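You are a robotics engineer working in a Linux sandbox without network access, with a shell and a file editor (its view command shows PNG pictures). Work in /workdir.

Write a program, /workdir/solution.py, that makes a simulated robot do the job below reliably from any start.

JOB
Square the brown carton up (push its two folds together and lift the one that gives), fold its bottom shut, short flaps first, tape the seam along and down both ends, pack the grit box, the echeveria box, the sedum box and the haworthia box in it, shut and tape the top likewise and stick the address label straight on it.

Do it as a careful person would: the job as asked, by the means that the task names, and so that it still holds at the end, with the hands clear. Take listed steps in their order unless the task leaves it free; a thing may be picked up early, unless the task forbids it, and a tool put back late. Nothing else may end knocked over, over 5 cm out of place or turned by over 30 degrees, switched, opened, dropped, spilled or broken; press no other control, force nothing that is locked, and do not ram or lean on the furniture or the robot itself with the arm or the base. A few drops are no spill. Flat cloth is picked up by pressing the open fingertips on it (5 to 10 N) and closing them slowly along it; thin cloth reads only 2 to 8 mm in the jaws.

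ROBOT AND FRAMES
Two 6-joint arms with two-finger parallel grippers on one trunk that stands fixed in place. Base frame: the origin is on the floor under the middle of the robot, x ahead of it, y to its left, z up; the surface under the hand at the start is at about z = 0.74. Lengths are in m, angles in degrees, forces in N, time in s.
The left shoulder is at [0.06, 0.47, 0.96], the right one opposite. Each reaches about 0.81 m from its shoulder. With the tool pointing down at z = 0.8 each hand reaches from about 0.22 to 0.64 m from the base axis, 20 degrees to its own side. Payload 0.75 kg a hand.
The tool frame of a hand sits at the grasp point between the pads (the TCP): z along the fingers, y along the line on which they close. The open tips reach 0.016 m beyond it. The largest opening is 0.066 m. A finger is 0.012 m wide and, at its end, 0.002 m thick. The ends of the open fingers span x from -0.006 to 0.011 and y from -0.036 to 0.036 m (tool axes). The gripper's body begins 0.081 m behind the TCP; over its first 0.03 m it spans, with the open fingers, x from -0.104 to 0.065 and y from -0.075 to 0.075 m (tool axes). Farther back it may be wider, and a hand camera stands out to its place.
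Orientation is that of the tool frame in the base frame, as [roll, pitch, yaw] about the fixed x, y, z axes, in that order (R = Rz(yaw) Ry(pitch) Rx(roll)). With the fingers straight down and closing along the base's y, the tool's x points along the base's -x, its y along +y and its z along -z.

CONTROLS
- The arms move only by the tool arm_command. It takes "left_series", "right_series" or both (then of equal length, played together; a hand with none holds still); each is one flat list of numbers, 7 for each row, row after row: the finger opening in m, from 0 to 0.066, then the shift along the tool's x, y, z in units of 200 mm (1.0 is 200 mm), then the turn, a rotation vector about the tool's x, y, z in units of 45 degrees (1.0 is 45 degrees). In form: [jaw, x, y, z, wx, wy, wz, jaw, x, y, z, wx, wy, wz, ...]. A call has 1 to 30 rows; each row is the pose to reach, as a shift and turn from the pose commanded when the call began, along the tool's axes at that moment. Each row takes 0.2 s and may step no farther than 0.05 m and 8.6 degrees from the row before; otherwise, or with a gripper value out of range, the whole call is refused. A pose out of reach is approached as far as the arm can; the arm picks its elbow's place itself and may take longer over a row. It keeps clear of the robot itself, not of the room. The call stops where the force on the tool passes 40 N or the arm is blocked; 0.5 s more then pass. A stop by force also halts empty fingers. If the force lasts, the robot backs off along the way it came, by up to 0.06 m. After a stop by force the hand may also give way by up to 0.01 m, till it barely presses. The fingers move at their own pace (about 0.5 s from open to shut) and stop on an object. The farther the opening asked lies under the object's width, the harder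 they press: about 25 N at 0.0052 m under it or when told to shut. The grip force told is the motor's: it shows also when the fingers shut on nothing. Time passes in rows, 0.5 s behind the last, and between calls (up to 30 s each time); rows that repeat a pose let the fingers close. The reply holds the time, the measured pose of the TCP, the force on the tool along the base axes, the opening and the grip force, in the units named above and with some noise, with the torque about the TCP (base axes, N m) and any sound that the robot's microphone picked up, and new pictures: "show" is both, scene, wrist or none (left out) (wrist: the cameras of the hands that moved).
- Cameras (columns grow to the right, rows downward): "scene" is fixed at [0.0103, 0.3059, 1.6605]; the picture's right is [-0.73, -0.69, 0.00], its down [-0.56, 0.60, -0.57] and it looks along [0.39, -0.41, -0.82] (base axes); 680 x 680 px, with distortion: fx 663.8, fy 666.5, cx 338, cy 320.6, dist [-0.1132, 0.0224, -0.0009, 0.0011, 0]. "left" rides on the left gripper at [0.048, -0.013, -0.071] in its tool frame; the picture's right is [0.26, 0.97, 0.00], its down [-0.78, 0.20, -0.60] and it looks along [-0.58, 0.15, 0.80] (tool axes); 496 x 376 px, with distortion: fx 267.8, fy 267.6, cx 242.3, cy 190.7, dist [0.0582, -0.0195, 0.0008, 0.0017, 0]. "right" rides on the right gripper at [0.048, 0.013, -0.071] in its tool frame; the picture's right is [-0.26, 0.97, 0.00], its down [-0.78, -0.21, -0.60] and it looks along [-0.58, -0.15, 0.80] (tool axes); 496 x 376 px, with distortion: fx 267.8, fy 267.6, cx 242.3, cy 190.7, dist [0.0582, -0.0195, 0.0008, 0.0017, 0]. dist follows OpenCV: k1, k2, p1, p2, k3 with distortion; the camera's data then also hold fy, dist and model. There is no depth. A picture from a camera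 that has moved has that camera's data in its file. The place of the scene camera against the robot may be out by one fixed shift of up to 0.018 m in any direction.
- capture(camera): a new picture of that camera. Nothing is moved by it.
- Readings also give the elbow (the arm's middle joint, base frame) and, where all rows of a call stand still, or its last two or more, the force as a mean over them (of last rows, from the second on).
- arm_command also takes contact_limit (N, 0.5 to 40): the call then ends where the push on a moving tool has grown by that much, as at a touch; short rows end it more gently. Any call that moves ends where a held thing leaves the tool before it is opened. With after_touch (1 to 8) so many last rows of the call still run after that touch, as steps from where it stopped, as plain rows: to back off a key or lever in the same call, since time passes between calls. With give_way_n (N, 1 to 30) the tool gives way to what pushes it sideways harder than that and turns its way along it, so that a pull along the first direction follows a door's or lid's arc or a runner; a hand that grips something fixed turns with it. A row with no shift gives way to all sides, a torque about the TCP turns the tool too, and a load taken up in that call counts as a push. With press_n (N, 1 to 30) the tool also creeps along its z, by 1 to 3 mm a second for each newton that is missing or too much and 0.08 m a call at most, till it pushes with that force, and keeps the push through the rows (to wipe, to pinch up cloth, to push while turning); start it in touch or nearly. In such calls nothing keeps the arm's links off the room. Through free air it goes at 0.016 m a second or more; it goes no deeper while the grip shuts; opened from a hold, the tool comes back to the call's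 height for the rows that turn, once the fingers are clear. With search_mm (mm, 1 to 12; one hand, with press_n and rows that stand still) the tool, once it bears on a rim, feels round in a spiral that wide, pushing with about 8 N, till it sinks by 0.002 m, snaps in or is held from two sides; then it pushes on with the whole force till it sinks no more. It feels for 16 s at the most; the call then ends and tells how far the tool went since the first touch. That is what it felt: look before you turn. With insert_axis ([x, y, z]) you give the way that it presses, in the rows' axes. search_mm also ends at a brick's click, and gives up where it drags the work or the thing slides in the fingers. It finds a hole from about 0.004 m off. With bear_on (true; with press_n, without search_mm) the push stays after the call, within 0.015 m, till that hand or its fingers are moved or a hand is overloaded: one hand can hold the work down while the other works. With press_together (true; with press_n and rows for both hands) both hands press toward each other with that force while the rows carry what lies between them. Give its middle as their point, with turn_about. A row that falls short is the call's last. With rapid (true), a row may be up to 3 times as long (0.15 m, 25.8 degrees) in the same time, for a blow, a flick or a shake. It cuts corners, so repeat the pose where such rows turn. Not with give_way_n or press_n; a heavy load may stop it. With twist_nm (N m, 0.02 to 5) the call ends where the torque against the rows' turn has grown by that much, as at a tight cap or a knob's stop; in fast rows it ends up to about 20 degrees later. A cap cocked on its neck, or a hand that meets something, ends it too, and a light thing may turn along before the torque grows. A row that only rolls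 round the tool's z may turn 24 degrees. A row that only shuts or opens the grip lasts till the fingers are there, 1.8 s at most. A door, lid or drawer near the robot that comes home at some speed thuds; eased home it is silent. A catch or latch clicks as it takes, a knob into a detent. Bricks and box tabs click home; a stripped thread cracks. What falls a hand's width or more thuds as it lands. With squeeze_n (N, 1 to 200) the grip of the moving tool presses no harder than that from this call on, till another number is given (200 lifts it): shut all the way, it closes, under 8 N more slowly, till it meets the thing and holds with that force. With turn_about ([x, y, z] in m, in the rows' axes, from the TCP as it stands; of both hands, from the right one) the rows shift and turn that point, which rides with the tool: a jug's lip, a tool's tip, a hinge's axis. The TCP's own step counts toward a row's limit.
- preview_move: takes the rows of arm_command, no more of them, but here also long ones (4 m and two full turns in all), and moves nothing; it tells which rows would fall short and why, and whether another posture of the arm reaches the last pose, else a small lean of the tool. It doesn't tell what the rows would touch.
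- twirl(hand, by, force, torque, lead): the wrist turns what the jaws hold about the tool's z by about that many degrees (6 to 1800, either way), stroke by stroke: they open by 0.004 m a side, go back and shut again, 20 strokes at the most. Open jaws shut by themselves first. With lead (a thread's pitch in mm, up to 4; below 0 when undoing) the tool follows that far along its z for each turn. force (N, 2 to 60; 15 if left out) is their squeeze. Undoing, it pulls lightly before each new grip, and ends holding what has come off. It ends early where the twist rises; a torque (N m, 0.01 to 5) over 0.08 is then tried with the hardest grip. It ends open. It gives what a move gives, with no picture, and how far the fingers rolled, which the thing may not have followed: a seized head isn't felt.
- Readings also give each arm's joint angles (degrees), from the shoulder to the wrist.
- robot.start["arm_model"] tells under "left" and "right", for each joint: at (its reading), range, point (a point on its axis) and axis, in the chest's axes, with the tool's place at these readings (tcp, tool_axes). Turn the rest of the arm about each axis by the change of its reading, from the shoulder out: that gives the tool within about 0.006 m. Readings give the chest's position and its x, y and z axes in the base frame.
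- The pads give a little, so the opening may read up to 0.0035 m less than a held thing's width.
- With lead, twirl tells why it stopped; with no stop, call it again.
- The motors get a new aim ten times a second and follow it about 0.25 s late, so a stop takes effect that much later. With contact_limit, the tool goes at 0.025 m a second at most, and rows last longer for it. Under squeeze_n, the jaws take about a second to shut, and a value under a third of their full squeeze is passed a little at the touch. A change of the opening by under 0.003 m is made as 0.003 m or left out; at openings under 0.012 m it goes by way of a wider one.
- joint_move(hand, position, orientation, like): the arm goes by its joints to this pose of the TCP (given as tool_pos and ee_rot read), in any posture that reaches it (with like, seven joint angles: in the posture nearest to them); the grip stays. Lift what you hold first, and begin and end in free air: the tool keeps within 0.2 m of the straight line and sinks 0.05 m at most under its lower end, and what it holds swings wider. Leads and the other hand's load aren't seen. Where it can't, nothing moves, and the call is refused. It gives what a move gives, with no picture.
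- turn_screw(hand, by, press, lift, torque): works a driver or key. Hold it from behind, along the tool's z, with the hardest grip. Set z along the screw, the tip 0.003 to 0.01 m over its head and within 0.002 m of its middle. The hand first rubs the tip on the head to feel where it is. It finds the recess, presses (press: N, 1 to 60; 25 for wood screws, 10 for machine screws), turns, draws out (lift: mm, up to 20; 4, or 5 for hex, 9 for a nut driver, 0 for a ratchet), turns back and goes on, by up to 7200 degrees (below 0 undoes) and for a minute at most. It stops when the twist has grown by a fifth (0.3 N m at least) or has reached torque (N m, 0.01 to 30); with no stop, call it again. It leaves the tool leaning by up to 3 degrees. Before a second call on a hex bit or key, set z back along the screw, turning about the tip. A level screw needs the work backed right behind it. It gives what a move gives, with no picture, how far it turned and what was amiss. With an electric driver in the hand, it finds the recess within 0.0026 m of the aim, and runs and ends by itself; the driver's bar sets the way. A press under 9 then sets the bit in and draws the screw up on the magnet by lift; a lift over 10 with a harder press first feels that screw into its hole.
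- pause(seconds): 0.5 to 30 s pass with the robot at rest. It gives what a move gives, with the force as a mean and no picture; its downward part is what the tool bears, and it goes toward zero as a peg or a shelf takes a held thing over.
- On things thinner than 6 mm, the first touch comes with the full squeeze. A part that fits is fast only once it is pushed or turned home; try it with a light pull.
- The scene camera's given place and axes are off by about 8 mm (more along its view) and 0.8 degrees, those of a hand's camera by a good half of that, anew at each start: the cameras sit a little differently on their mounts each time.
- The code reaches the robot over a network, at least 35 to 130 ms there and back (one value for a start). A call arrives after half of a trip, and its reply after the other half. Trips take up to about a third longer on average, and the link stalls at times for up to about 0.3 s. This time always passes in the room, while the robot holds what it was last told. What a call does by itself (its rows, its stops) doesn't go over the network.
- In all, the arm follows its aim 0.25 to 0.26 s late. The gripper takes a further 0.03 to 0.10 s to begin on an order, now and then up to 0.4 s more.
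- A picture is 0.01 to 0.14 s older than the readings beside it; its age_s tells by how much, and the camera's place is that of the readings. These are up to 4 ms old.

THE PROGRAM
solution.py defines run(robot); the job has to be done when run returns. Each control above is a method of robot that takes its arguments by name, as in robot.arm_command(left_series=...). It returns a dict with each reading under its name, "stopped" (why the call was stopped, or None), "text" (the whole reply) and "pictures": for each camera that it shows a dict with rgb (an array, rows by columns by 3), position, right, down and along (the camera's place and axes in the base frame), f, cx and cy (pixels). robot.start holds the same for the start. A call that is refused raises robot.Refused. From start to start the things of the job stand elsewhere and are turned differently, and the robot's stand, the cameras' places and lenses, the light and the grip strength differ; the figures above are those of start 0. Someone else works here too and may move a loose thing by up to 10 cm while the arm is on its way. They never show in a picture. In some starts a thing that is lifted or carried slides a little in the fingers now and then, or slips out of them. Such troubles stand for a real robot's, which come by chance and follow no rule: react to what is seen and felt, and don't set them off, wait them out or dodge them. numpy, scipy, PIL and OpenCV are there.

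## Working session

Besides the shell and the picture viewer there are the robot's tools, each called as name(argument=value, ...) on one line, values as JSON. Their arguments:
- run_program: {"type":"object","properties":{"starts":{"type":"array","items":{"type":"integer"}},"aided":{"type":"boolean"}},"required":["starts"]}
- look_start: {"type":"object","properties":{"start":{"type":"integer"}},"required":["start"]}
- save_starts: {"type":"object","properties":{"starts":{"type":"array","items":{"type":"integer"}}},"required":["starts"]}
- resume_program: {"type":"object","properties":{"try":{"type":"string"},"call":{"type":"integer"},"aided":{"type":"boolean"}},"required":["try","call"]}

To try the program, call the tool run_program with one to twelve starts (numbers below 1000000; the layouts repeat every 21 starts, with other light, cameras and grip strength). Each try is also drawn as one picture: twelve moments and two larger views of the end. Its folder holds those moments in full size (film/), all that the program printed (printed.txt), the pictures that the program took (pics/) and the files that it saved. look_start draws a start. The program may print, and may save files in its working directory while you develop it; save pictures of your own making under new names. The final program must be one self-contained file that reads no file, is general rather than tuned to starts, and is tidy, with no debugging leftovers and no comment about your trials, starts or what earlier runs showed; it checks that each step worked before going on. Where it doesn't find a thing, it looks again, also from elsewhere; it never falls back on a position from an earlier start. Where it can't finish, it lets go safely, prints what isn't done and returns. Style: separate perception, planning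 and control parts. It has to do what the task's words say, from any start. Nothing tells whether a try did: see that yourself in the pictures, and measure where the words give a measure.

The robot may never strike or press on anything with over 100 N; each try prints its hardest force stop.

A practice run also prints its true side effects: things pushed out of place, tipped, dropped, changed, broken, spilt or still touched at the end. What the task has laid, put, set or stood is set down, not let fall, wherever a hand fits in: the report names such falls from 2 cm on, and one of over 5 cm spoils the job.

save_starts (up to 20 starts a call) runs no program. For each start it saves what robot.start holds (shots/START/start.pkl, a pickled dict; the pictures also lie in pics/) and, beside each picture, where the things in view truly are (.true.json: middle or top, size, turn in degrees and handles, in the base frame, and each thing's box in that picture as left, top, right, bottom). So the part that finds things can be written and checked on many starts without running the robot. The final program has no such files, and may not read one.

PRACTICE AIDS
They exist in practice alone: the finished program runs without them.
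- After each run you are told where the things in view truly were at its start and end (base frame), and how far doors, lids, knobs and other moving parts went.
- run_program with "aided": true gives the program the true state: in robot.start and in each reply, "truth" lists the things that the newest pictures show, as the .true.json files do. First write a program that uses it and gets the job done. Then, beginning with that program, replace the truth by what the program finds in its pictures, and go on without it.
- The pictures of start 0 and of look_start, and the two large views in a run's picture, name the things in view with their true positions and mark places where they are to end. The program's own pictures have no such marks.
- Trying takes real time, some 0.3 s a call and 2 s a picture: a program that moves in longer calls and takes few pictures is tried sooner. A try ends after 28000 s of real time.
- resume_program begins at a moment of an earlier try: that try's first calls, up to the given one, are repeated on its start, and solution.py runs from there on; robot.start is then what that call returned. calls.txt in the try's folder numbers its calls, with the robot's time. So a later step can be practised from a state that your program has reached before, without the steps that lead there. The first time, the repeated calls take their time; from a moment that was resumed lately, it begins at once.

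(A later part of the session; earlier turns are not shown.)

run_program(starts=[22,3,31,13,14,15,16,17], aided=true)

```text
start 22: the program ran to its end; ended at 1292 s after 1031 calls; force stops 0; side effects: none; picture: runs/077_start22/film.png
truly, at the start (base frame, m): brown carton middle [0.404, -0.047, 0.742], turned -82.0 degrees; grit box middle [0.575, 0.207, 0.756], turned -11.0 degrees; brown carton inside top [0.362, -0.053, 0.818], turned -82.0 degrees; echeveria box middle [0.364, 0.138, 0.76], turned 8.0 degrees; sedum box middle [0.445, 0.26, 0.76], turned -9.0 degrees; haworthia box middle [0.516, 0.12, 0.76], turned -7.0 degrees; address label middle [0.642, 0.065, 0.815], turned -70.0 degrees; brown carton left bottom flap middle [0.317, -0.024, 0.748], turned to 0.0 degrees (shut 90.0, open 0.0); brown carton front bottom flap middle [0.319, -0.059, 0.742], turned to 0.0 degrees (shut 90.0, open 0.0); brown carton left wall middle [0.399, -0.012, 0.748], turned to 2.0 degrees (shut 90.0, open 0.0); brown carton back bottom flap middle [0.34, -0.207, 0.751], turned to 0.0 degrees (shut 90.0, open 0.0); brown carton back wall middle [0.425, -0.195, 0.751], turned to 178.0 degrees (shut 90.0, open 0.0); brown carton left top flap middle [0.481, 0.0, 0.748], turned to 0.0 degrees (shut 90.0, open 0.0); brown carton right bottom flap middle [0.349, -0.242, 0.744], turned to -0.0 degrees (shut 90.0, open 0.0); brown carton front top flap middle [0.489, -0.034, 0.742], turned to 0.0 degrees (shut 90.0, open 0.0); brown carton right wall middle [0.43, -0.23, 0.744], turned to 2.0 degrees (shut 90.0, open 0.0)
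truly, at the end (base frame, m): brown carton middle [0.46, -0.115, 0.79], turned -45.0 degrees; address label middle [0.427, -0.145, 0.84], turned -136.0 degrees; brown carton back top flap middle [0.374, -0.193, 0.838], turned to 90.3 degrees (shut 90.0, open 0.0); brown carton right top flap middle [0.456, -0.219, 0.834], turned to 90.0 degrees (shut 90.0, open 0.0); brown carton back wall middle [0.347, -0.22, 0.79], turned to 88.0 degrees (shut 90.0, open 0.0); brown carton right wall middle [0.482, -0.247, 0.79], turned to 92.0 degrees (shut 90.0, open 0.0); red tape gun middle [0.58, -0.492, 0.769], turned 3.0 degrees; brown carton front top flap middle [0.433, -0.142, 0.838], turned to 90.3 degrees (shut 90.0, open 0.0)
truly, parts that move: brown carton left bottom flap turns from 90 (shut) to 0 (open) degrees: 0 at the start, 0 to 130.1 on the way, 89.7 at the end; brown carton front bottom flap turns from 90 (shut) to 0 (open) degrees: 0 at the start, -0.9 to 90.3 on the way, 90 at the end; brown carton left wall turns from 90 (shut) to 0 (open) degrees: 2 at the start, 2 to 135 on the way, 92 at the end; brown carton back bottom flap turns from 90 (shut) to 0 (open) degrees: 0 at the start, -1.6 to 90.1 on the way, 90 at the end; brown carton back wall turns from 90 (shut) to 0 (open) degrees: 178 at the start, 45 to 178 on the way, 88 at the end; brown carton left top flap turns from 90 (shut) to 0 (open) degrees: 0 at the start, 0 to 127 on the way, 90 at the end; brown carton right bottom flap turns from 90 (shut) to 0 (open) degrees: -0 at the start, -0 to 126.9 on the way, 89.7 at the end; brown carton front top flap turns from 90 (shut) to 0 (open) degrees: 0 at the start, -36 to 90.3 on the way, 90.3 at the end
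1031 ALL DONE
1031 end at call 1031 real 1465 s

start 3: the program ran to its end; ended at 1353 s after 1086 calls; force stops 0; side effects: none; picture: runs/077_start3/film.png
truly, at the start (base frame, m): brown carton middle [0.447, -0.096, 0.742], turned -65.0 degrees; grit box middle [0.429, 0.358, 0.756], turned 17.0 degrees; brown carton inside top [0.409, -0.114, 0.818], turned -65.0 degrees; echeveria box middle [0.357, 0.162, 0.76], turned -179.0 degrees; sedum box middle [0.387, 0.26, 0.76], turned -179.0 degrees; haworthia box middle [0.491, 0.144, 0.76], turned -26.0 degrees; address label middle [0.607, 0.055, 0.815], turned -91.0 degrees; brown carton left bottom flap middle [0.357, -0.099, 0.748], turned to 0.0 degrees (shut 90.0, open 0.0); brown carton left wall middle [0.432, -0.064, 0.748], turned to 2.0 degrees (shut 90.0, open 0.0); brown carton front bottom flap middle [0.369, -0.133, 0.742], turned to 0.0 degrees (shut 90.0, open 0.0); brown carton left top flap middle [0.506, -0.029, 0.748], turned to 0.0 degrees (shut 90.0, open 0.0); brown carton front top flap middle [0.525, -0.059, 0.742], turned to 0.0 degrees (shut 90.0, open 0.0); brown carton back bottom flap middle [0.433, -0.268, 0.751], turned to 0.0 degrees (shut 90.0, open 0.0); brown carton back wall middle [0.511, -0.231, 0.751], turned to 178.0 degrees (shut 90.0, open 0.0); brown carton back top flap middle [0.589, -0.194, 0.751], turned to 0.0 degrees (shut 90.0, open 0.0); label feeder middle [0.64, 0.055, 0.777], turned -91.0 degrees
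truly, at the end (base frame, m): brown carton middle [0.455, -0.112, 0.79], turned -48.0 degrees; address label middle [0.418, -0.137, 0.84], turned -138.0 degrees; red tape gun middle [0.51, -0.481, 0.769], turned 36.0 degrees; brown carton right top flap middle [0.446, -0.215, 0.834], turned to 90.0 degrees (shut 90.0, open 0.0); brown carton back top flap middle [0.365, -0.185, 0.838], turned to 90.2 degrees (shut 90.0, open 0.0); brown carton right wall middle [0.47, -0.245, 0.79], turned to 92.1 degrees (shut 90.0, open 0.0); brown carton back wall middle [0.337, -0.21, 0.79], turned to 87.9 degrees (shut 90.0, open 0.0); brown carton front top flap middle [0.427, -0.138, 0.838], turned to 90.3 degrees (shut 90.0, open 0.0)
truly, parts that move: brown carton left bottom flap turns from 90 (shut) to 0 (open) degrees: 0 at the start, 0 to 130.5 on the way, 89.7 at the end; brown carton left wall turns from 90 (shut) to 0 (open) degrees: 2 at the start, 2 to 135 on the way, 92.1 at the end; brown carton front bottom flap turns from 90 (shut) to 0 (open) degrees: 0 at the start, -2.1 to 90.3 on the way, 90 at the end; brown carton left top flap turns from 90 (shut) to 0 (open) degrees: 0 at the start, 0 to 127 on the way, 90 at the end; brown carton front top flap turns from 90 (shut) to 0 (open) degrees: 0 at the start, -61.2 to 90.3 on the way, 90.3 at the end; brown carton back bottom flap turns from 90 (shut) to 0 (open) degrees: 0 at the start, -5.3 to 90.3 on the way, 90 at the end; brown carton back wall turns from 90 (shut) to 0 (open) degrees: 178 at the start, 45 to 178 on the way, 87.9 at the end; brown carton back top flap turns from 90 (shut) to 0 (open) degrees: 0 at the start, -75 to 90.3 on the way, 90.2 at the end
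1086 ALL DONE
1086 end at call 1086 real 1554 s

start 31: the program ran to its end; ended at 975 s after 744 calls; force stops 0; side effects: none; picture: runs/077_start31/film.png
truly, at the start (base frame, m): brown carton middle [0.44, -0.105, 0.742], turned -76.0 degrees; grit box middle [0.581, 0.243, 0.756], turned -111.0 degrees; brown carton inside top [0.399, -0.115, 0.818], turned -76.0 degrees; echeveria box middle [0.383, 0.095, 0.76], turned -169.0 degrees; sedum box middle [0.444, 0.252, 0.76], turned 82.0 degrees; haworthia box middle [0.525, 0.133, 0.76], turned 48.0 degrees; address label middle [0.667, 0.105, 0.815], turned -87.0 degrees; brown carton left bottom flap middle [0.352, -0.091, 0.748], turned to 0.0 degrees (shut 90.0, open 0.0); brown carton front bottom flap middle [0.356, -0.126, 0.742], turned to 0.0 degrees (shut 90.0, open 0.0); brown carton left wall middle [0.432, -0.071, 0.748], turned to 2.0 degrees (shut 90.0, open 0.0); brown carton back bottom flap middle [0.392, -0.271, 0.751], turned to 0.0 degrees (shut 90.0, open 0.0); brown carton back wall middle [0.476, -0.25, 0.751], turned to 178.0 degrees (shut 90.0, open 0.0); brown carton left top flap middle [0.512, -0.051, 0.748], turned to 0.0 degrees (shut 90.0, open 0.0); brown carton front top flap middle [0.524, -0.084, 0.742], turned to 0.0 degrees (shut 90.0, open 0.0); brown carton right bottom flap middle [0.405, -0.304, 0.744], turned to -0.0 degrees (shut 90.0, open 0.0); brown carton right wall middle [0.485, -0.285, 0.744], turned to 2.0 degrees (shut 90.0, open 0.0)
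truly, at the end (base frame, m): brown carton middle [0.352, -0.213, 0.864], turned -46.0 degrees; grit box middle [0.581, 0.243, 0.756], turned -111.0 degrees; brown carton inside top [0.408, -0.16, 0.906], turned -46.0 degrees; echeveria box middle [0.348, 0.233, 0.76], turned -120.0 degrees; sedum box middle [0.444, 0.252, 0.76], turned 82.0 degrees; haworthia box middle [0.406, 0.354, 0.76], turned 31.0 degrees; brown carton right bottom flap middle [0.456, -0.213, 0.908], turned to 89.7 degrees (shut 90.0, open 0.0); brown carton front bottom flap middle [0.38, -0.187, 0.912], turned to 89.9 degrees (shut 90.0, open 0.0); brown carton right wall middle [0.483, -0.239, 0.864], turned to 91.8 degrees (shut 90.0, open 0.0); brown carton back bottom flap middle [0.432, -0.13, 0.912], turned to 89.9 degrees (shut 90.0, open 0.0); brown carton front top flap middle [0.353, -0.213, 0.778], turned to 1.4 degrees (shut 90.0, open 0.0); brown carton right top flap middle [0.483, -0.24, 0.782], turned to 0.0 degrees (shut 90.0, open 0.0); brown carton left bottom flap middle [0.356, -0.104, 0.908], turned to 89.7 degrees (shut 90.0, open 0.0); red tape gun middle [0.61, -0.521, 0.769], turned 1.0 degrees
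truly, parts that move: brown carton left bottom flap turns from 90 (shut) to 0 (open) degrees: 0 at the start, 0 to 130.6 on the way, 89.7 at the end; brown carton front bottom flap turns from 90 (shut) to 0 (open) degrees: 0 at the start, -0.6 to 90.3 on the way, 89.9 at the end; brown carton left wall turns from 90 (shut) to 0 (open) degrees: 2 at the start, 2 to 135 on the way, 91.8 at the end; brown carton back bottom flap turns from 90 (shut) to 0 (open) degrees: 0 at the start, -1.7 to 90.3 on the way, 89.9 at the end; brown carton back wall turns from 90 (shut) to 0 (open) degrees: 178 at the start, 45 to 178 on the way, 88.2 at the end; brown carton left top flap turns from 90 (shut) to 0 (open) degrees: 0 at the start, 0 to 0 on the way, 0 at the end; brown carton front top flap turns from 90 (shut) to 0 (open) degrees: 0 at the start, 0 to 3.3 on the way, 1.4 at the end; brown carton right bottom flap turns from 90 (shut) to 0 (open) degrees: -0 at the start, -0 to 133 on the way, 89.7 at the end
393 Could not shut and tape the bottom: the gun's roller has left its way.
501 Could not shut and tape the bottom: the gun's roller has left its way.
607 Could not shut and tape the bottom: the gun's roller has left its way.
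713 Could not shut and tape the bottom: the gun's roller has left its way.
744 GAVE UP at step 4
744 end at call 744 real 1130 s

start 13: the program ran to its end; ended at 192 s after 161 calls; force stops 0; side effects: post grit is still touched; picture: runs/077_start13/film.png
truly, at the start (base frame, m): brown carton middle [0.43, -0.155, 0.742], turned -90.0 degrees; grit box middle [0.615, -0.047, 0.756], turned 151.0 degrees; brown carton inside top [0.388, -0.155, 0.818], turned -90.0 degrees; echeveria box middle [0.28, 0.183, 0.76], turned 100.0 degrees; sedum box middle [0.469, 0.041, 0.76], turned 115.0 degrees; haworthia box middle [0.427, 0.211, 0.76], turned -160.0 degrees; address label middle [0.578, 0.07, 0.815], turned -90.0 degrees; brown carton left bottom flap middle [0.348, -0.12, 0.748], turned to 0.0 degrees (shut 90.0, open 0.0); brown carton front bottom flap middle [0.344, -0.155, 0.742], turned to 0.0 degrees (shut 90.0, open 0.0); brown carton left wall middle [0.43, -0.12, 0.748], turned to 2.0 degrees (shut 90.0, open 0.0); brown carton left top flap middle [0.512, -0.12, 0.748], turned to 0.0 degrees (shut 90.0, open 0.0); brown carton back bottom flap middle [0.344, -0.305, 0.751], turned to 0.0 degrees (shut 90.0, open 0.0); brown carton front top flap middle [0.516, -0.155, 0.742], turned to 0.0 degrees (shut 90.0, open 0.0); brown carton back wall middle [0.43, -0.305, 0.751], turned to 178.0 degrees (shut 90.0, open 0.0); brown carton right bottom flap middle [0.347, -0.34, 0.744], turned to -0.0 degrees (shut 90.0, open 0.0); brown carton right wall middle [0.43, -0.34, 0.744], turned to 2.0 degrees (shut 90.0, open 0.0)
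truly, at the end (base frame, m): grit box middle [0.335, 0.082, 0.81], turned -143.0 degrees; brown carton inside top [0.388, -0.155, 0.818], turned -90.0 degrees; echeveria box middle [0.28, 0.183, 0.76], turned 100.0 degrees; sedum box middle [0.469, 0.041, 0.76], turned 115.0 degrees; haworthia box middle [0.427, 0.211, 0.76], turned -160.0 degrees; address label middle [0.578, 0.07, 0.815], turned -90.0 degrees; brown carton left bottom flap middle [0.348, -0.12, 0.748], turned to 0.0 degrees (shut 90.0, open 0.0); brown carton left wall middle [0.43, -0.12, 0.748], turned to 2.0 degrees (shut 90.0, open 0.0); brown carton front bottom flap middle [0.344, -0.155, 0.742], turned to 0.0 degrees (shut 90.0, open 0.0); brown carton left top flap middle [0.512, -0.12, 0.748], turned to 0.0 degrees (shut 90.0, open 0.0); label feeder middle [0.611, 0.07, 0.777], turned -90.0 degrees; brown carton front top flap middle [0.516, -0.155, 0.742], turned to 0.0 degrees (shut 90.0, open 0.0); brown carton back bottom flap middle [0.344, -0.305, 0.751], turned to 0.0 degrees (shut 90.0, open 0.0); brown carton back wall middle [0.43, -0.305, 0.751], turned to 178.0 degrees (shut 90.0, open 0.0); brown carton right bottom flap middle [0.347, -0.34, 0.744], turned to -0.0 degrees (shut 90.0, open 0.0); brown carton back top flap middle [0.516, -0.305, 0.751], turned to 0.0 degrees (shut 90.0, open 0.0)
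truly, parts that move: brown carton left bottom flap turns from 90 (shut) to 0 (open) degrees: 0 at the start, 0 to 0 on the way, 0 at the end; brown carton front bottom flap turns from 90 (shut) to 0 (open) degrees: 0 at the start, 0 to 0 on the way, 0 at the end; brown carton left wall turns from 90 (shut) to 0 (open) degrees: 2 at the start, 2 to 2 on the way, 2 at the end; brown carton left top flap turns from 90 (shut) to 0 (open) degrees: 0 at the start, 0 to 0 on the way, 0 at the end; brown carton back bottom flap turns from 90 (shut) to 0 (open) degrees: 0 at the start, 0 to 0 on the way, 0 at the end; brown carton front top flap turns from 90 (shut) to 0 (open) degrees: 0 at the start, 0 to 0 on the way, 0 at the end; brown carton back wall turns from 90 (shut) to 0 (open) degrees: 178 at the start, 178 to 178 on the way, 178 at the end; brown carton right bottom flap turns from 90 (shut) to 0 (open) degrees: -0 at the start, -0 to -0 on the way, -0 at the end
158 Could not square the carton up: the grit box does not go down to its place.
161 While backing out, the right arm cannot follow its way from [ 0.56 -0.04  0.84].
161 Could not square the carton up: the right arm cannot follow its way from [ 0.56 -0.04  0.84].
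161 While backing out, the right arm cannot follow its way from [ 0.56 -0.04  0.84].
161 Could not square the carton up: the right arm cannot follow its way from [ 0.56 -0.04  0.84].
161 While backing out, the right arm cannot follow its way from [ 0.56 -0.04  0.84].
161 Could not square the carton up: the right arm cannot follow its way from [ 0.56 -0.04  0.84].
161 While backing out, the right arm cannot follow its way from [ 0.56 -0.04  0.84].
161 GAVE UP at step 1
161 end at call 161 real 233 s

start 14: the program ran to its end; ended at 1560 s after 1199 calls; force stops 0; side effects: none; picture: runs/077_start14/film.png
truly, at the start (base frame, m): brown carton middle [0.49, -0.086, 0.742], turned -94.0 degrees; grit box middle [0.445, 0.189, 0.756], turned 165.0 degrees; brown carton inside top [0.448, -0.083, 0.818], turned -94.0 degrees; echeveria box middle [0.421, 0.079, 0.76], turned 0.0 degrees; sedum box middle [0.336, 0.214, 0.76], turned 69.0 degrees; haworthia box middle [0.547, 0.096, 0.76], turned -31.0 degrees; address label middle [0.669, 0.128, 0.815], turned -74.0 degrees; brown carton left bottom flap middle [0.41, -0.045, 0.748], turned to 0.0 degrees (shut 90.0, open 0.0); brown carton front bottom flap middle [0.404, -0.079, 0.742], turned to 0.0 degrees (shut 90.0, open 0.0); brown carton back bottom flap middle [0.393, -0.229, 0.751], turned to 0.0 degrees (shut 90.0, open 0.0); brown carton left wall middle [0.492, -0.051, 0.748], turned to 2.0 degrees (shut 90.0, open 0.0); brown carton right bottom flap middle [0.394, -0.264, 0.744], turned to -0.0 degrees (shut 90.0, open 0.0); brown carton back wall middle [0.479, -0.235, 0.751], turned to 178.0 degrees (shut 90.0, open 0.0); brown carton right wall middle [0.476, -0.27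, 0.744], turned to 2.0 degrees (shut 90.0, open 0.0); brown carton left top flap middle [0.575, -0.057, 0.748], turned to 0.0 degrees (shut 90.0, open 0.0); brown carton front top flap middle [0.576, -0.092, 0.742], turned to 0.0 degrees (shut 90.0, open 0.0)
truly, at the end (base frame, m): brown carton middle [0.455, -0.11, 0.79], turned -41.0 degrees; address label middle [0.428, -0.14, 0.841], turned -132.0 degrees; brown carton back top flap middle [0.375, -0.192, 0.838], turned to 90.2 degrees (shut 90.0, open 0.0); brown carton right top flap middle [0.458, -0.213, 0.834], turned to 90.0 degrees (shut 90.0, open 0.0); red tape gun middle [0.573, -0.532, 0.769], turned 19.0 degrees; brown carton back wall middle [0.349, -0.221, 0.79], turned to 87.9 degrees (shut 90.0, open 0.0); brown carton right wall middle [0.486, -0.239, 0.79], turned to 92.1 degrees (shut 90.0, open 0.0); brown carton front top flap middle [0.43, -0.138, 0.838], turned to 90.3 degrees (shut 90.0, open 0.0)
truly, parts that move: brown carton left bottom flap turns from 90 (shut) to 0 (open) degrees: 0 at the start, 0 to 134.1 on the way, 89.7 at the end; brown carton front bottom flap turns from 90 (shut) to 0 (open) degrees: 0 at the start, -1 to 90.3 on the way, 90 at the end; brown carton back bottom flap turns from 90 (shut) to 0 (open) degrees: 0 at the start, -4.4 to 90.3 on the way, 90 at the end; brown carton left wall turns from 90 (shut) to 0 (open) degrees: 2 at the start, 2 to 135 on the way, 92.1 at the end; brown carton right bottom flap turns from 90 (shut) to 0 (open) degrees: -0 at the start, -0 to 128.3 on the way, 89.7 at the end; brown carton back wall turns from 90 (shut) to 0 (open) degrees: 178 at the start, 45 to 178 on the way, 87.9 at the end; brown carton right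 wall turns from 90 (shut) to 0 (open) degrees: 2 at the start, 2 to 135 on the way, 92.1 at the end; brown carton left top flap turns from 90 (shut) to 0 (open) degrees: 0 at the start, 0 to 127 on the way, 90 at the end
865 Could not fold the short top flaps: the carton cannot be found.
896 Could not fold the short top flaps: the carton cannot be found.
996 Could not shut and tape the top: the carton cannot be found.
1199 ALL DONE
1199 end at call 1199 real 1669 s

start 15: the program ran to its end; ended at 761 s after 594 calls; force stops 0; side effects: none; picture: runs/077_start15/film.png
truly, at the start (base frame, m): brown carton middle [0.48, -0.155, 0.742], turned -90.0 degrees; grit box middle [0.39, 0.123, 0.756], turned 133.0 degrees; brown carton inside top [0.438, -0.155, 0.818], turned -90.0 degrees; echeveria box middle [0.631, 0.172, 0.76], turned -7.0 degrees; sedum box middle [0.515, 0.208, 0.76], turned 31.0 degrees; haworthia box middle [0.513, 0.071, 0.76], turned 163.0 degrees; address label middle [0.628, 0.07, 0.815], turned -90.0 degrees; brown carton left bottom flap middle [0.398, -0.12, 0.748], turned to 0.0 degrees (shut 90.0, open 0.0); brown carton front bottom flap middle [0.394, -0.155, 0.742], turned to 0.0 degrees (shut 90.0, open 0.0); label feeder middle [0.661, 0.07, 0.777], turned -90.0 degrees; brown carton left wall middle [0.48, -0.12, 0.748], turned to 2.0 degrees (shut 90.0, open 0.0); brown carton back bottom flap middle [0.394, -0.305, 0.751], turned to 0.0 degrees (shut 90.0, open 0.0); brown carton right bottom flap middle [0.397, -0.34, 0.744], turned to -0.0 degrees (shut 90.0, open 0.0); brown carton left top flap middle [0.562, -0.12, 0.748], turned to 0.0 degrees (shut 90.0, open 0.0); brown carton back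 wall middle [0.48, -0.305, 0.751], turned to 178.0 degrees (shut 90.0, open 0.0)
truly, at the end (base frame, m): brown carton middle [0.477, -0.102, 0.79], turned -47.0 degrees; grit box middle [0.392, 0.136, 0.756], turned 179.0 degrees; echeveria box middle [0.631, 0.172, 0.76], turned -7.0 degrees; sedum box middle [0.515, 0.208, 0.76], turned 31.0 degrees; haworthia box middle [0.385, 0.227, 0.76], turned 179.0 degrees; address label middle [0.628, 0.07, 0.815], turned -90.0 degrees; brown carton back top flap middle [0.342, -0.218, 0.867], turned to -39.9 degrees (shut 90.0, open 0.0); brown carton right top flap middle [0.494, -0.234, 0.872], turned to 0.0 degrees (shut 90.0, open 0.0); red tape gun middle [0.526, -0.56, 0.769], turned 10.0 degrees; brown carton back wall middle [0.36, -0.202, 0.79], turned to 87.6 degrees (shut 90.0, open 0.0); brown carton right wall middle [0.494, -0.234, 0.79], turned to 92.4 degrees (shut 90.0, open 0.0)
truly, parts that move: brown carton left bottom flap turns from 90 (shut) to 0 (open) degrees: 0 at the start, 0 to 136 on the way, 89.9 at the end; brown carton front bottom flap turns from 90 (shut) to 0 (open) degrees: 0 at the start, -1.9 to 90.3 on the way, 90.2 at the end; brown carton left wall turns from 90 (shut) to 0 (open) degrees: 2 at the start, 2 to 135 on the way, 92.4 at the end; brown carton back bottom flap turns from 90 (shut) to 0 (open) degrees: 0 at the start, -0.9 to 90.3 on the way, 90.2 at the end; brown carton right bottom flap turns from 90 (shut) to 0 (open) degrees: -0 at the start, -0.1 to 130.5 on the way, 89.9 at the end; brown carton left top flap turns from 90 (shut) to 0 (open) degrees: 0 at the start, 0 to 0.1 on the way, 0.1 at the end; brown carton back wall turns from 90 (shut) to 0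 (open) degrees: 178 at the start, 45 to 178 on the way, 87.6 at the end; brown carton right wall turns from 90 (shut) to 0 (open) degrees: 2 at the start, 2 to 135 on the way, 92.4 at the end
551 Could not pack the grit box: no hand can take the grit box.
564 Could not pack the grit box: no hand can take the grit box.
577 Could not pack the grit box: no hand can take the grit box.
590 Could not pack the grit box: no hand can take the grit box.
594 GAVE UP at step 7
594 end at call 594 real 864 s

start 16: the program ran to its end; ended at 1421 s after 1059 calls; force stops 0; side effects: none; picture: runs/077_start16/film.png
truly, at the start (base frame, m): brown carton middle [0.421, -0.11, 0.742], turned -94.0 degrees; grit box middle [0.462, 0.215, 0.756], turned 92.0 degrees; brown carton inside top [0.379, -0.107, 0.818], turned -94.0 degrees; echeveria box middle [0.399, 0.086, 0.76], turned -21.0 degrees; sedum box middle [0.578, 0.234, 0.76], turned 44.0 degrees; haworthia box middle [0.542, 0.078, 0.76], turned 66.0 degrees; address label middle [0.646, 0.071, 0.815], turned -68.0 degrees; brown carton left bottom flap middle [0.341, -0.069, 0.748], turned to 0.0 degrees (shut 90.0, open 0.0); brown carton front bottom flap middle [0.335, -0.104, 0.742], turned to 0.0 degrees (shut 90.0, open 0.0); brown carton left wall middle [0.423, -0.075, 0.748], turned to 2.0 degrees (shut 90.0, open 0.0); brown carton back bottom flap middle [0.325, -0.254, 0.751], turned to 0.0 degrees (shut 90.0, open 0.0); brown carton back wall middle [0.411, -0.259, 0.751], turned to 178.0 degrees (shut 90.0, open 0.0); brown carton left top flap middle [0.505, -0.08, 0.748], turned to 0.0 degrees (shut 90.0, open 0.0); brown carton front top flap middle [0.507, -0.115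, 0.742], turned to 0.0 degrees (shut 90.0, open 0.0); brown carton right bottom flap middle [0.327, -0.289, 0.744], turned to -0.0 degrees (shut 90.0, open 0.0); brown carton right wall middle [0.409, -0.294, 0.744], turned to 2.0 degrees (shut 90.0, open 0.0)
truly, at the end (base frame, m): brown carton middle [0.464, -0.112, 0.79], turned -45.0 degrees; address label middle [0.434, -0.139, 0.84], turned -136.0 degrees; brown carton right top flap middle [0.461, -0.215, 0.834], turned to 90.0 degrees (shut 90.0, open 0.0); red tape gun middle [0.546, -0.532, 0.769], turned 6.0 degrees; brown carton back top flap middle [0.379, -0.19, 0.838], turned to 90.2 degrees (shut 90.0, open 0.0); brown carton back wall middle [0.352, -0.218, 0.79], turned to 88.0 degrees (shut 90.0, open 0.0); brown carton right wall middle [0.487, -0.243, 0.79], turned to 92.0 degrees (shut 90.0, open 0.0); brown carton front top flap middle [0.437, -0.139, 0.838], turned to 90.3 degrees (shut 90.0, open 0.0)
truly, parts that move: brown carton left bottom flap turns from 90 (shut) to 0 (open) degrees: 0 at the start, 0 to 130.3 on the way, 89.7 at the end; brown carton front bottom flap turns from 90 (shut) to 0 (open) degrees: 0 at the start, -0.9 to 90.3 on the way, 90 at the end; brown carton left wall turns from 90 (shut) to 0 (open) degrees: 2 at the start, 2 to 135 on the way, 92 at the end; brown carton back bottom flap turns from 90 (shut) to 0 (open) degrees: 0 at the start, -2 to 90.3 on the way, 90 at the end; brown carton back wall turns from 90 (shut) to 0 (open) degrees: 178 at the start, 45 to 178 on the way, 88 at the end; brown carton left top flap turns from 90 (shut) to 0 (open) degrees: 0 at the start, 0 to 126.9 on the way, 90 at the end; brown carton front top flap turns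 from 90 (shut) to 0 (open) degrees: 0 at the start, -44.7 to 90.3 on the way, 90.3 at the end; brown carton right bottom flap turns from 90 (shut) to 0 (open) degrees: -0 at the start, -0.1 to 131.3 on the way, 89.7 at the end
1059 ALL DONE
1059 end at call 1059 real 1560 s

start 17: the program ran to its end; ended at 1201 s after 945 calls; force stops 0; side effects: none; picture: runs/077_start17/film.png
truly, at the start (base frame, m): brown carton middle [0.467, -0.12, 0.742], turned -76.0 degrees; grit box middle [0.533, 0.162, 0.756], turned -110.0 degrees; brown carton inside top [0.427, -0.129, 0.818], turned -76.0 degrees; echeveria box middle [0.41, 0.105, 0.76], turned 63.0 degrees; sedum box middle [0.422, 0.241, 0.76], turned 100.0 degrees; haworthia box middle [0.535, 0.271, 0.76], turned -25.0 degrees; address label middle [0.667, 0.208, 0.815], turned -62.0 degrees; brown carton left bottom flap middle [0.379, -0.105, 0.748], turned to 0.0 degrees (shut 90.0, open 0.0); brown carton front bottom flap middle [0.384, -0.14, 0.742], turned to 0.0 degrees (shut 90.0, open 0.0); brown carton left wall middle [0.459, -0.085, 0.748], turned to 2.0 degrees (shut 90.0, open 0.0); brown carton left top flap middle [0.539, -0.066, 0.748], turned to 0.0 degrees (shut 90.0, open 0.0); brown carton back bottom flap middle [0.419, -0.286, 0.751], turned to 0.0 degrees (shut 90.0, open 0.0); brown carton front top flap middle [0.551, -0.099, 0.742], turned to 0.0 degrees (shut 90.0, open 0.0); brown carton back wall middle [0.503, -0.265, 0.751], turned to 178.0 degrees (shut 90.0, open 0.0); brown carton right bottom flap middle [0.431, -0.319, 0.744], turned to -0.0 degrees (shut 90.0, open 0.0); brown carton right wall middle [0.511, -0.3, 0.744], turned to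 2.0 degrees (shut 90.0, open 0.0)
truly, at the end (base frame, m): brown carton middle [0.47, -0.099, 0.79], turned -46.0 degrees; address label middle [0.435, -0.126, 0.84], turned -139.0 degrees; brown carton right top flap middle [0.465, -0.203, 0.834], turned to 90.0 degrees (shut 90.0, open 0.0); brown carton back top flap middle [0.383, -0.175, 0.838], turned to 90.2 degrees (shut 90.0, open 0.0); red tape gun middle [0.58, -0.436, 0.769], turned 10.0 degrees; brown carton back wall middle [0.355, -0.201, 0.79], turned to 88.0 degrees (shut 90.0, open 0.0); brown carton right wall middle [0.49, -0.231, 0.79], turned to 92.0 degrees (shut 90.0, open 0.0)
truly, parts that move: brown carton left bottom flap turns from 90 (shut) to 0 (open) degrees: 0 at the start, 0 to 133.5 on the way, 89.7 at the end; brown carton front bottom flap turns from 90 (shut) to 0 (open) degrees: 0 at the start, -0.4 to 90.3 on the way, 90 at the end; brown carton left wall turns from 90 (shut) to 0 (open) degrees: 2 at the start, 2 to 135 on the way, 92 at the end; brown carton left top flap turns from 90 (shut) to 0 (open) degrees: 0 at the start, 0 to 127 on the way, 90 at the end; brown carton back bottom flap turns from 90 (shut) to 0 (open) degrees: 0 at the start, -1.3 to 90.3 on the way, 90 at the end; brown carton front top flap turns from 90 (shut) to 0 (open) degrees: 0 at the start, -49 to 90.3 on the way, 90.3 at the end; brown carton back wall turns from 90 (shut) to 0 (open) degrees: 178 at the start, 45 to 178 on the way, 88 at the end; brown carton right bottom flap turns from 90 (shut) to 0 (open) degrees: -0 at the start, -0 to 132.3 on the way, 89.7 at the end
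945 ALL DONE
945 end at call 945 real 1385 s
```

```bash
cd /workdir; ./lg 077_start31 365 395 | grep -v MOVED | cut -c1-150; echo ...; ./lg 077_start31 484 502 | grep -v MOVED | cut -c1-150;  echo; grep -v "^  File\|^    " runs/077_start13/log.txt | tail -26 | cut -c1-170
```

```text
368 see gun refit shows_at 1 [597 -530] -1.3 sure 1.80 err [0 -4] -0
370 take_gun R e[1 0 0] F[-3 1 3] w45 | [408 -152 864] -46 b90 f90 l90 lw=92 r90
372 take_gun R e[1 0 1] F[-3 1 4] w22 | [408 -152 864] -46 b90 f90 l90 lw=92 r90
374 take_gun R e[-1 -1 -3] F[4 -2 -7] w22 | [408 -153 864] -46 b90 f90 l90 lw=92 r90
377 glide R e[-1 0 0] F[-8 -1 -8] w22 | [408 -154 864] -46 b90 f90 l90 lw=92 r90
380 held_gun [119 32 129] was [114 34 149] sure 5.24 true [123 39 140] True
382 roll R e[0 1 3] F[-10 1 -4] w22 true [151 18 -53] est [158 1 -46] tool [125 36 143]
384 roll R e[2 -5 4] F[1 -5 -4] w22 true [126 14 -54] est [124 -1 -32] tool [128 19 144]
386 roll_and_feel R e[-1 0 2] F[-5 -4 -5] w22 true [125 13 -54] est [124 0 -32] tool [129 19 143]
387 ODD arm_command {'heard': 'rip, rip'}
389 roll R e[3 -10 -12] F[5 -2 -3] w22 true [127 5 -10] est [117 -10 4] tool [126 33 142]
391 roll_and_feel R e[3 -9 -7] F[5 0 -2] w22 true [126 7 -16] est [117 -9 -3] tool [125 34 141]
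393 roll_and_feel R e[3 -9 -7] F[4 -2 -2] w22 true [126 7 -23] est [117 -9 -10] tool [125 34 141]
393 !! Could not shut and tape the bottom: the gun's has left its way.
395 retrace R e[-2 -1 1] F[-4 -2 -7] w22 | [406 -154 864] -46 b90 f90 l90 lw=92 r90
...
486 held_gun [120 33 127] was [114 34 149] sure 5.28 true [124 38 138] True
488 roll R e[-1 3 3] F[-10 2 -5] w22 true [152 14 -54] est [156 1 -45] tool [127 35 140]
490 roll R e[2 -4 3] F[-2 -4 -5] w22 true [126 13 -55] est [123 0 -34] tool [128 20 142]
492 roll_and_feel R e[0 0 2] F[-2 -2 -4] w22 true [126 12 -53] est [124 0 -32] tool [129 21 142]
493 ODD arm_command {'heard': 'rip, rip'}
495 roll R e[4 -8 -6] F[5 -1 -2] w22 true [126 4 -2] est [117 -7 10] tool [127 34 138]
496 ODD arm_command {'heard': 'rip'}
497 roll_and_feel R e[3 -9 -5] F[5 -1 -2] w22 true [125 1 -7] est [117 -8 5] tool [127 35 137]
499 roll_and_feel R e[3 -9 -6] F[5 -2 -1] w22 true [126 2 -12] est [117 -9 0] tool [126 34 138]
500 ODD arm_command {'heard': 'rip'}
501 roll_and_feel R e[3 -9 -6] F[4 -1 -1] w22 true [126 2 -18] est [117 -9 -6] tool [126 34 138]
501 !! Could not shut and tape the bottom: the gun's has left its way.

138    squaring_place [431 -161] -90.4 -> [420 -155] -86.0 0.1s
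138    best_transfer None 0.1s
138    best_transfer right Grasp(turn=24, lean=-30, tilt=-12, offset=np.float64(0.018)) to [380 110] -165.0 0.5s
144    see grit refit shows_at 1 [615 -50] 150.4 sure 1.54 err [0 -3] -1
146 surround R e[-2 3 9] F[-19 -16 10] w64 | [430 -230 746] -90 Z[1.0 0.0 0.0] bbf=0? fbf=0 lbf=0 lw=2 rbf=0?
148    see grit refit shows_at 1 [615 -49] 150.4 sure 1.44 err [0 -2] -1
150 take_box R e[1 4 7] F[-5 -3 3] w50 | [430 -230 746] -90 Z[1.0 0.0 0.0] bbf=0? fbf=0 lbf=0 lw=2 rbf=0?
151    MOVED grit box [0.619, -0.047, 0.756] 161.0 -> [0.576, -0.05, 0.789] -175.0 tilt 55 since 150 hand 0.10
152 take_box R e[1 -1 -5] F[8 8 -4] w46 | [430 -230 746] -90 Z[1.0 0.0 0.0] bbf=0? fbf=0 lbf=0 lw=2 rbf=0?
153    MOVED grit box [0.576, -0.05, 0.789] -175.0 -> [0.588, -0.038, 0.884] -169.0 tilt 49 since 152 hand 0.14
154    MOVED grit box [0.588, -0.038, 0.884] -169.0 -> [0.34, 0.096, 0.799] -149.0 tilt 56 since 153 hand 0.29
156 put_box R e[-4 4 4] F[-1 0 1] w46 | [430 -230 746] -90 Z[1.0 0.0 0.0] bbf=0 fbf=0 lbf=0 lw=2 rbf=0
157    MOVED grit box [0.343, 0.094, 0.799] -150.0 -> [0.369, 0.108, 0.78] -139.0 tilt 79 since 156 hand 0.03
158 put_box R e[16 11 37] F[0 -2 14] w45 | [430 -230 746] -90 Z[1.0 0.0 0.0] bbf=0 fbf=0 lbf=0 lw=2 rbf=0
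158 !! Could not square the carton up: the grit box does not go down to its place.
159    MOVED grit box [0.369, 0.108, 0.78] -139.0 -> [0.336, 0.082, 0.81] -143.0 tilt 60 since 158 hand 0.07
160 retrace R e[1 -1 -3] F[3 8 -4] w45 | [430 -230 746] -90 Z[1.0 0.0 0.0] bbf=0 fbf=0 lbf=0 lw=2 rbf=0
161 !! While backing out, the right arm cannot follow its way from [ 0.56 -0.04  0.84].
161 !! Could not square the carton up: the right arm cannot follow its way from [ 0.56 -0.04  0.84].
161 !! While backing out, the right arm cannot follow its way from [ 0.56 -0.04  0.84].
161 !! Could not square the carton up: the right arm cannot follow its way from [ 0.56 -0.04  0.84].
161 !! While backing out, the right arm cannot follow its way from [ 0.56 -0.04  0.84].
161 !! Could not square the carton up: the right arm cannot follow its way from [ 0.56 -0.04  0.84].
161 !! While backing out, the right arm cannot follow its way from [ 0.56 -0.04  0.84].
161 !! GAVE UP at step 1
161 !! end at call 161 real 233 s
```

```bash
cd /workdir && grep "best_transfer\|see grit\|see haw\|squaring_place\|!!\|== " runs/077_start15/log.txt | cut -c1-150 | head -40; echo; grep -h "see .* refit shows_at" runs/077_start*/log.txt | awk '{print $3, $7, $12}' | head -0; grep -h "shows_at" runs/077_start22/log.txt | cut -c1-120 | head -30
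```

```text
0 == 0 find the things t=0
137    see haworthia find survey 26 [504 76] 163.5 sure 1.94 err [-9 5] 0
137    see grit find survey 26 [381 127] 133.1 sure 1.87 err [-9 4] 0
137 == 1 square the carton up t=143
137    squaring_place [473 -152] -89.4 -> [435 -185] -80.0 0.6s
137    best_transfer left Grasp(turn=0, lean=-10, tilt=0, offset=np.int64(0)) to [380 230] 180.0 0.8s
142    see haworthia refit shows_at 1 [505 75] 163.5 sure 1.63 err [-8 4] 0
146    see haworthia refit shows_at 1 [506 75] 163.5 sure 1.54 err [-7 4] 0
160    squaring_place [473 -152] -89.4 -> [435 -185] -86.0 0.2s
182    squaring_place [442 -181] -86.2 -> [442 -181] -86.2 0.4s
182    best_transfer left Grasp(turn=180, lean=0, tilt=0, offset=np.float64(-0.0)) to [380 140] 180.0 1.2s
186    see grit refit shows_at 1 [381 127] 133.1 sure 1.77 err [-9 4] 0
190    see grit refit shows_at 1 [381 127] 133.1 sure 1.67 err [-9 4] 0
203    squaring_place [442 -181] -86.2 -> [442 -181] -86.2 0.4s
237    squaring_place [442 -170] -86.2 -> [442 -170] -86.2 0.5s
280    see haworthia refit update 3 [376 227] 179.6 sure 1.05 err [-9 0] 1
280    see haworthia find update 3 [378 177] -0.8 sure 1.48 err [-7 -50] 0
280 == 2 stand it bottom up t=343
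314 == 3 fold the short bottom flaps t=381
343 == 4 shut and tape the bottom t=425
468    see haworthia refit update 3 [378 177] 0.0 sure 1.48 err [-7 -50] 1
473 == 5 turn the carton over t=610
513 == 6 spread the top flaps t=658
551 == 7 pack the grit box t=704
551    best_transfer None 0.5s
551    best_transfer None 0.6s
551 !! Could not pack the grit box: no hand can take the grit box.
564    best_transfer None 1.1s
564    best_transfer None 1.1s
564 !! Could not pack the grit box: no hand can take the grit box.
577    best_transfer None 0.8s
577    best_transfer None 0.5s
577 !! Could not pack the grit box: no hand can take the grit box.
590    best_transfer None 0.7s
590    best_transfer None 0.8s
590 !! Could not pack the grit box: no hand can take the grit box.
594 !! GAVE UP at step 7
594 !! end at call 594 real 864 s

142    see echeveria refit shows_at 1 [362 137] 7.9 sure 1.27 err [-2 -1] -0
146    see echeveria refit shows_at 1 [361 137] 7.9 sure 1.40 err [-3 -1] -0
162    see echeveria refit shows_at 1 [353 169] 0.0 sure 1.27 err [-1 0] 1
166    see echeveria refit shows_at 1 [350 169] 0.8 sure 1.44 err [-4 0] 2
188    see flat refit shows_at 3 [418 -122] -79.5 sure 2.17 
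208    see haworthia refit shows_at 1 [514 122] -6.0 sure 1.65 err [-2 2] 1
212    see haworthia refit shows_at 1 [510 123] -9.0 sure 1.47 err [-6 3] -2
236    see flat refit shows_at 3 [426 -175] -82.3 sure 1.95 
388    see gun refit shows_at 1 [582 -492] -3.5 sure 1.70 err [5 2] 0
578    see grit refit shows_at 1 [575 210] 169.9 sure 1.71 err [0 3] 1
582    see grit refit shows_at 1 [576 211] 170.2 sure 1.66 err [1 4] 1
607    see grit refit shows_at 1 [348 67] -133.5 sure 1.46 err [2 -1] 2
611    see grit refit shows_at 1 [348 67] -135.0 sure 1.37 err [2 -1] 1
634    see echeveria refit shows_at 1 [350 350] 0.4 sure 1.39 err [-4 0] 1
638    see echeveria refit shows_at 1 [348 350] 0.0 sure 1.35 err [-6 0] 1
663    see echeveria refit shows_at 1 [354 70] 44.2 sure 1.31 err [1 -1] 0
667    see echeveria refit shows_at 1 [355 71] 44.6 sure 1.22 err [2 0] 1
691    see sedum refit shows_at 1 [446 262] 171.4 sure 1.48 err [1 2] 0
695    see sedum refit shows_at 1 [448 261] 171.4 sure 1.55 err [3 1] 0
720    see sedum refit shows_at 1 [350 67] -135.0 sure 1.45 err [1 -2] -0
724    see sedum refit shows_at 1 [351 69] -134.3 sure 1.30 err [2 0] 1
747    see haworthia refit shows_at 1 [500 349] 0.0 sure 1.61 err [-3 3] 1
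751    see haworthia refit shows_at 1 [498 348] -0.4 sure 1.45 err [-5 2] 1
776    see haworthia refit shows_at 1 [350 68] 44.6 sure 1.45 err [1 -1] 1
780    see haworthia refit shows_at 1 [351 69] 44.6 sure 1.25 err [2 0] 1
898    see gun refit shows_at 1 [583 -488] 3.2 sure 1.60 err [6 1] 1
```

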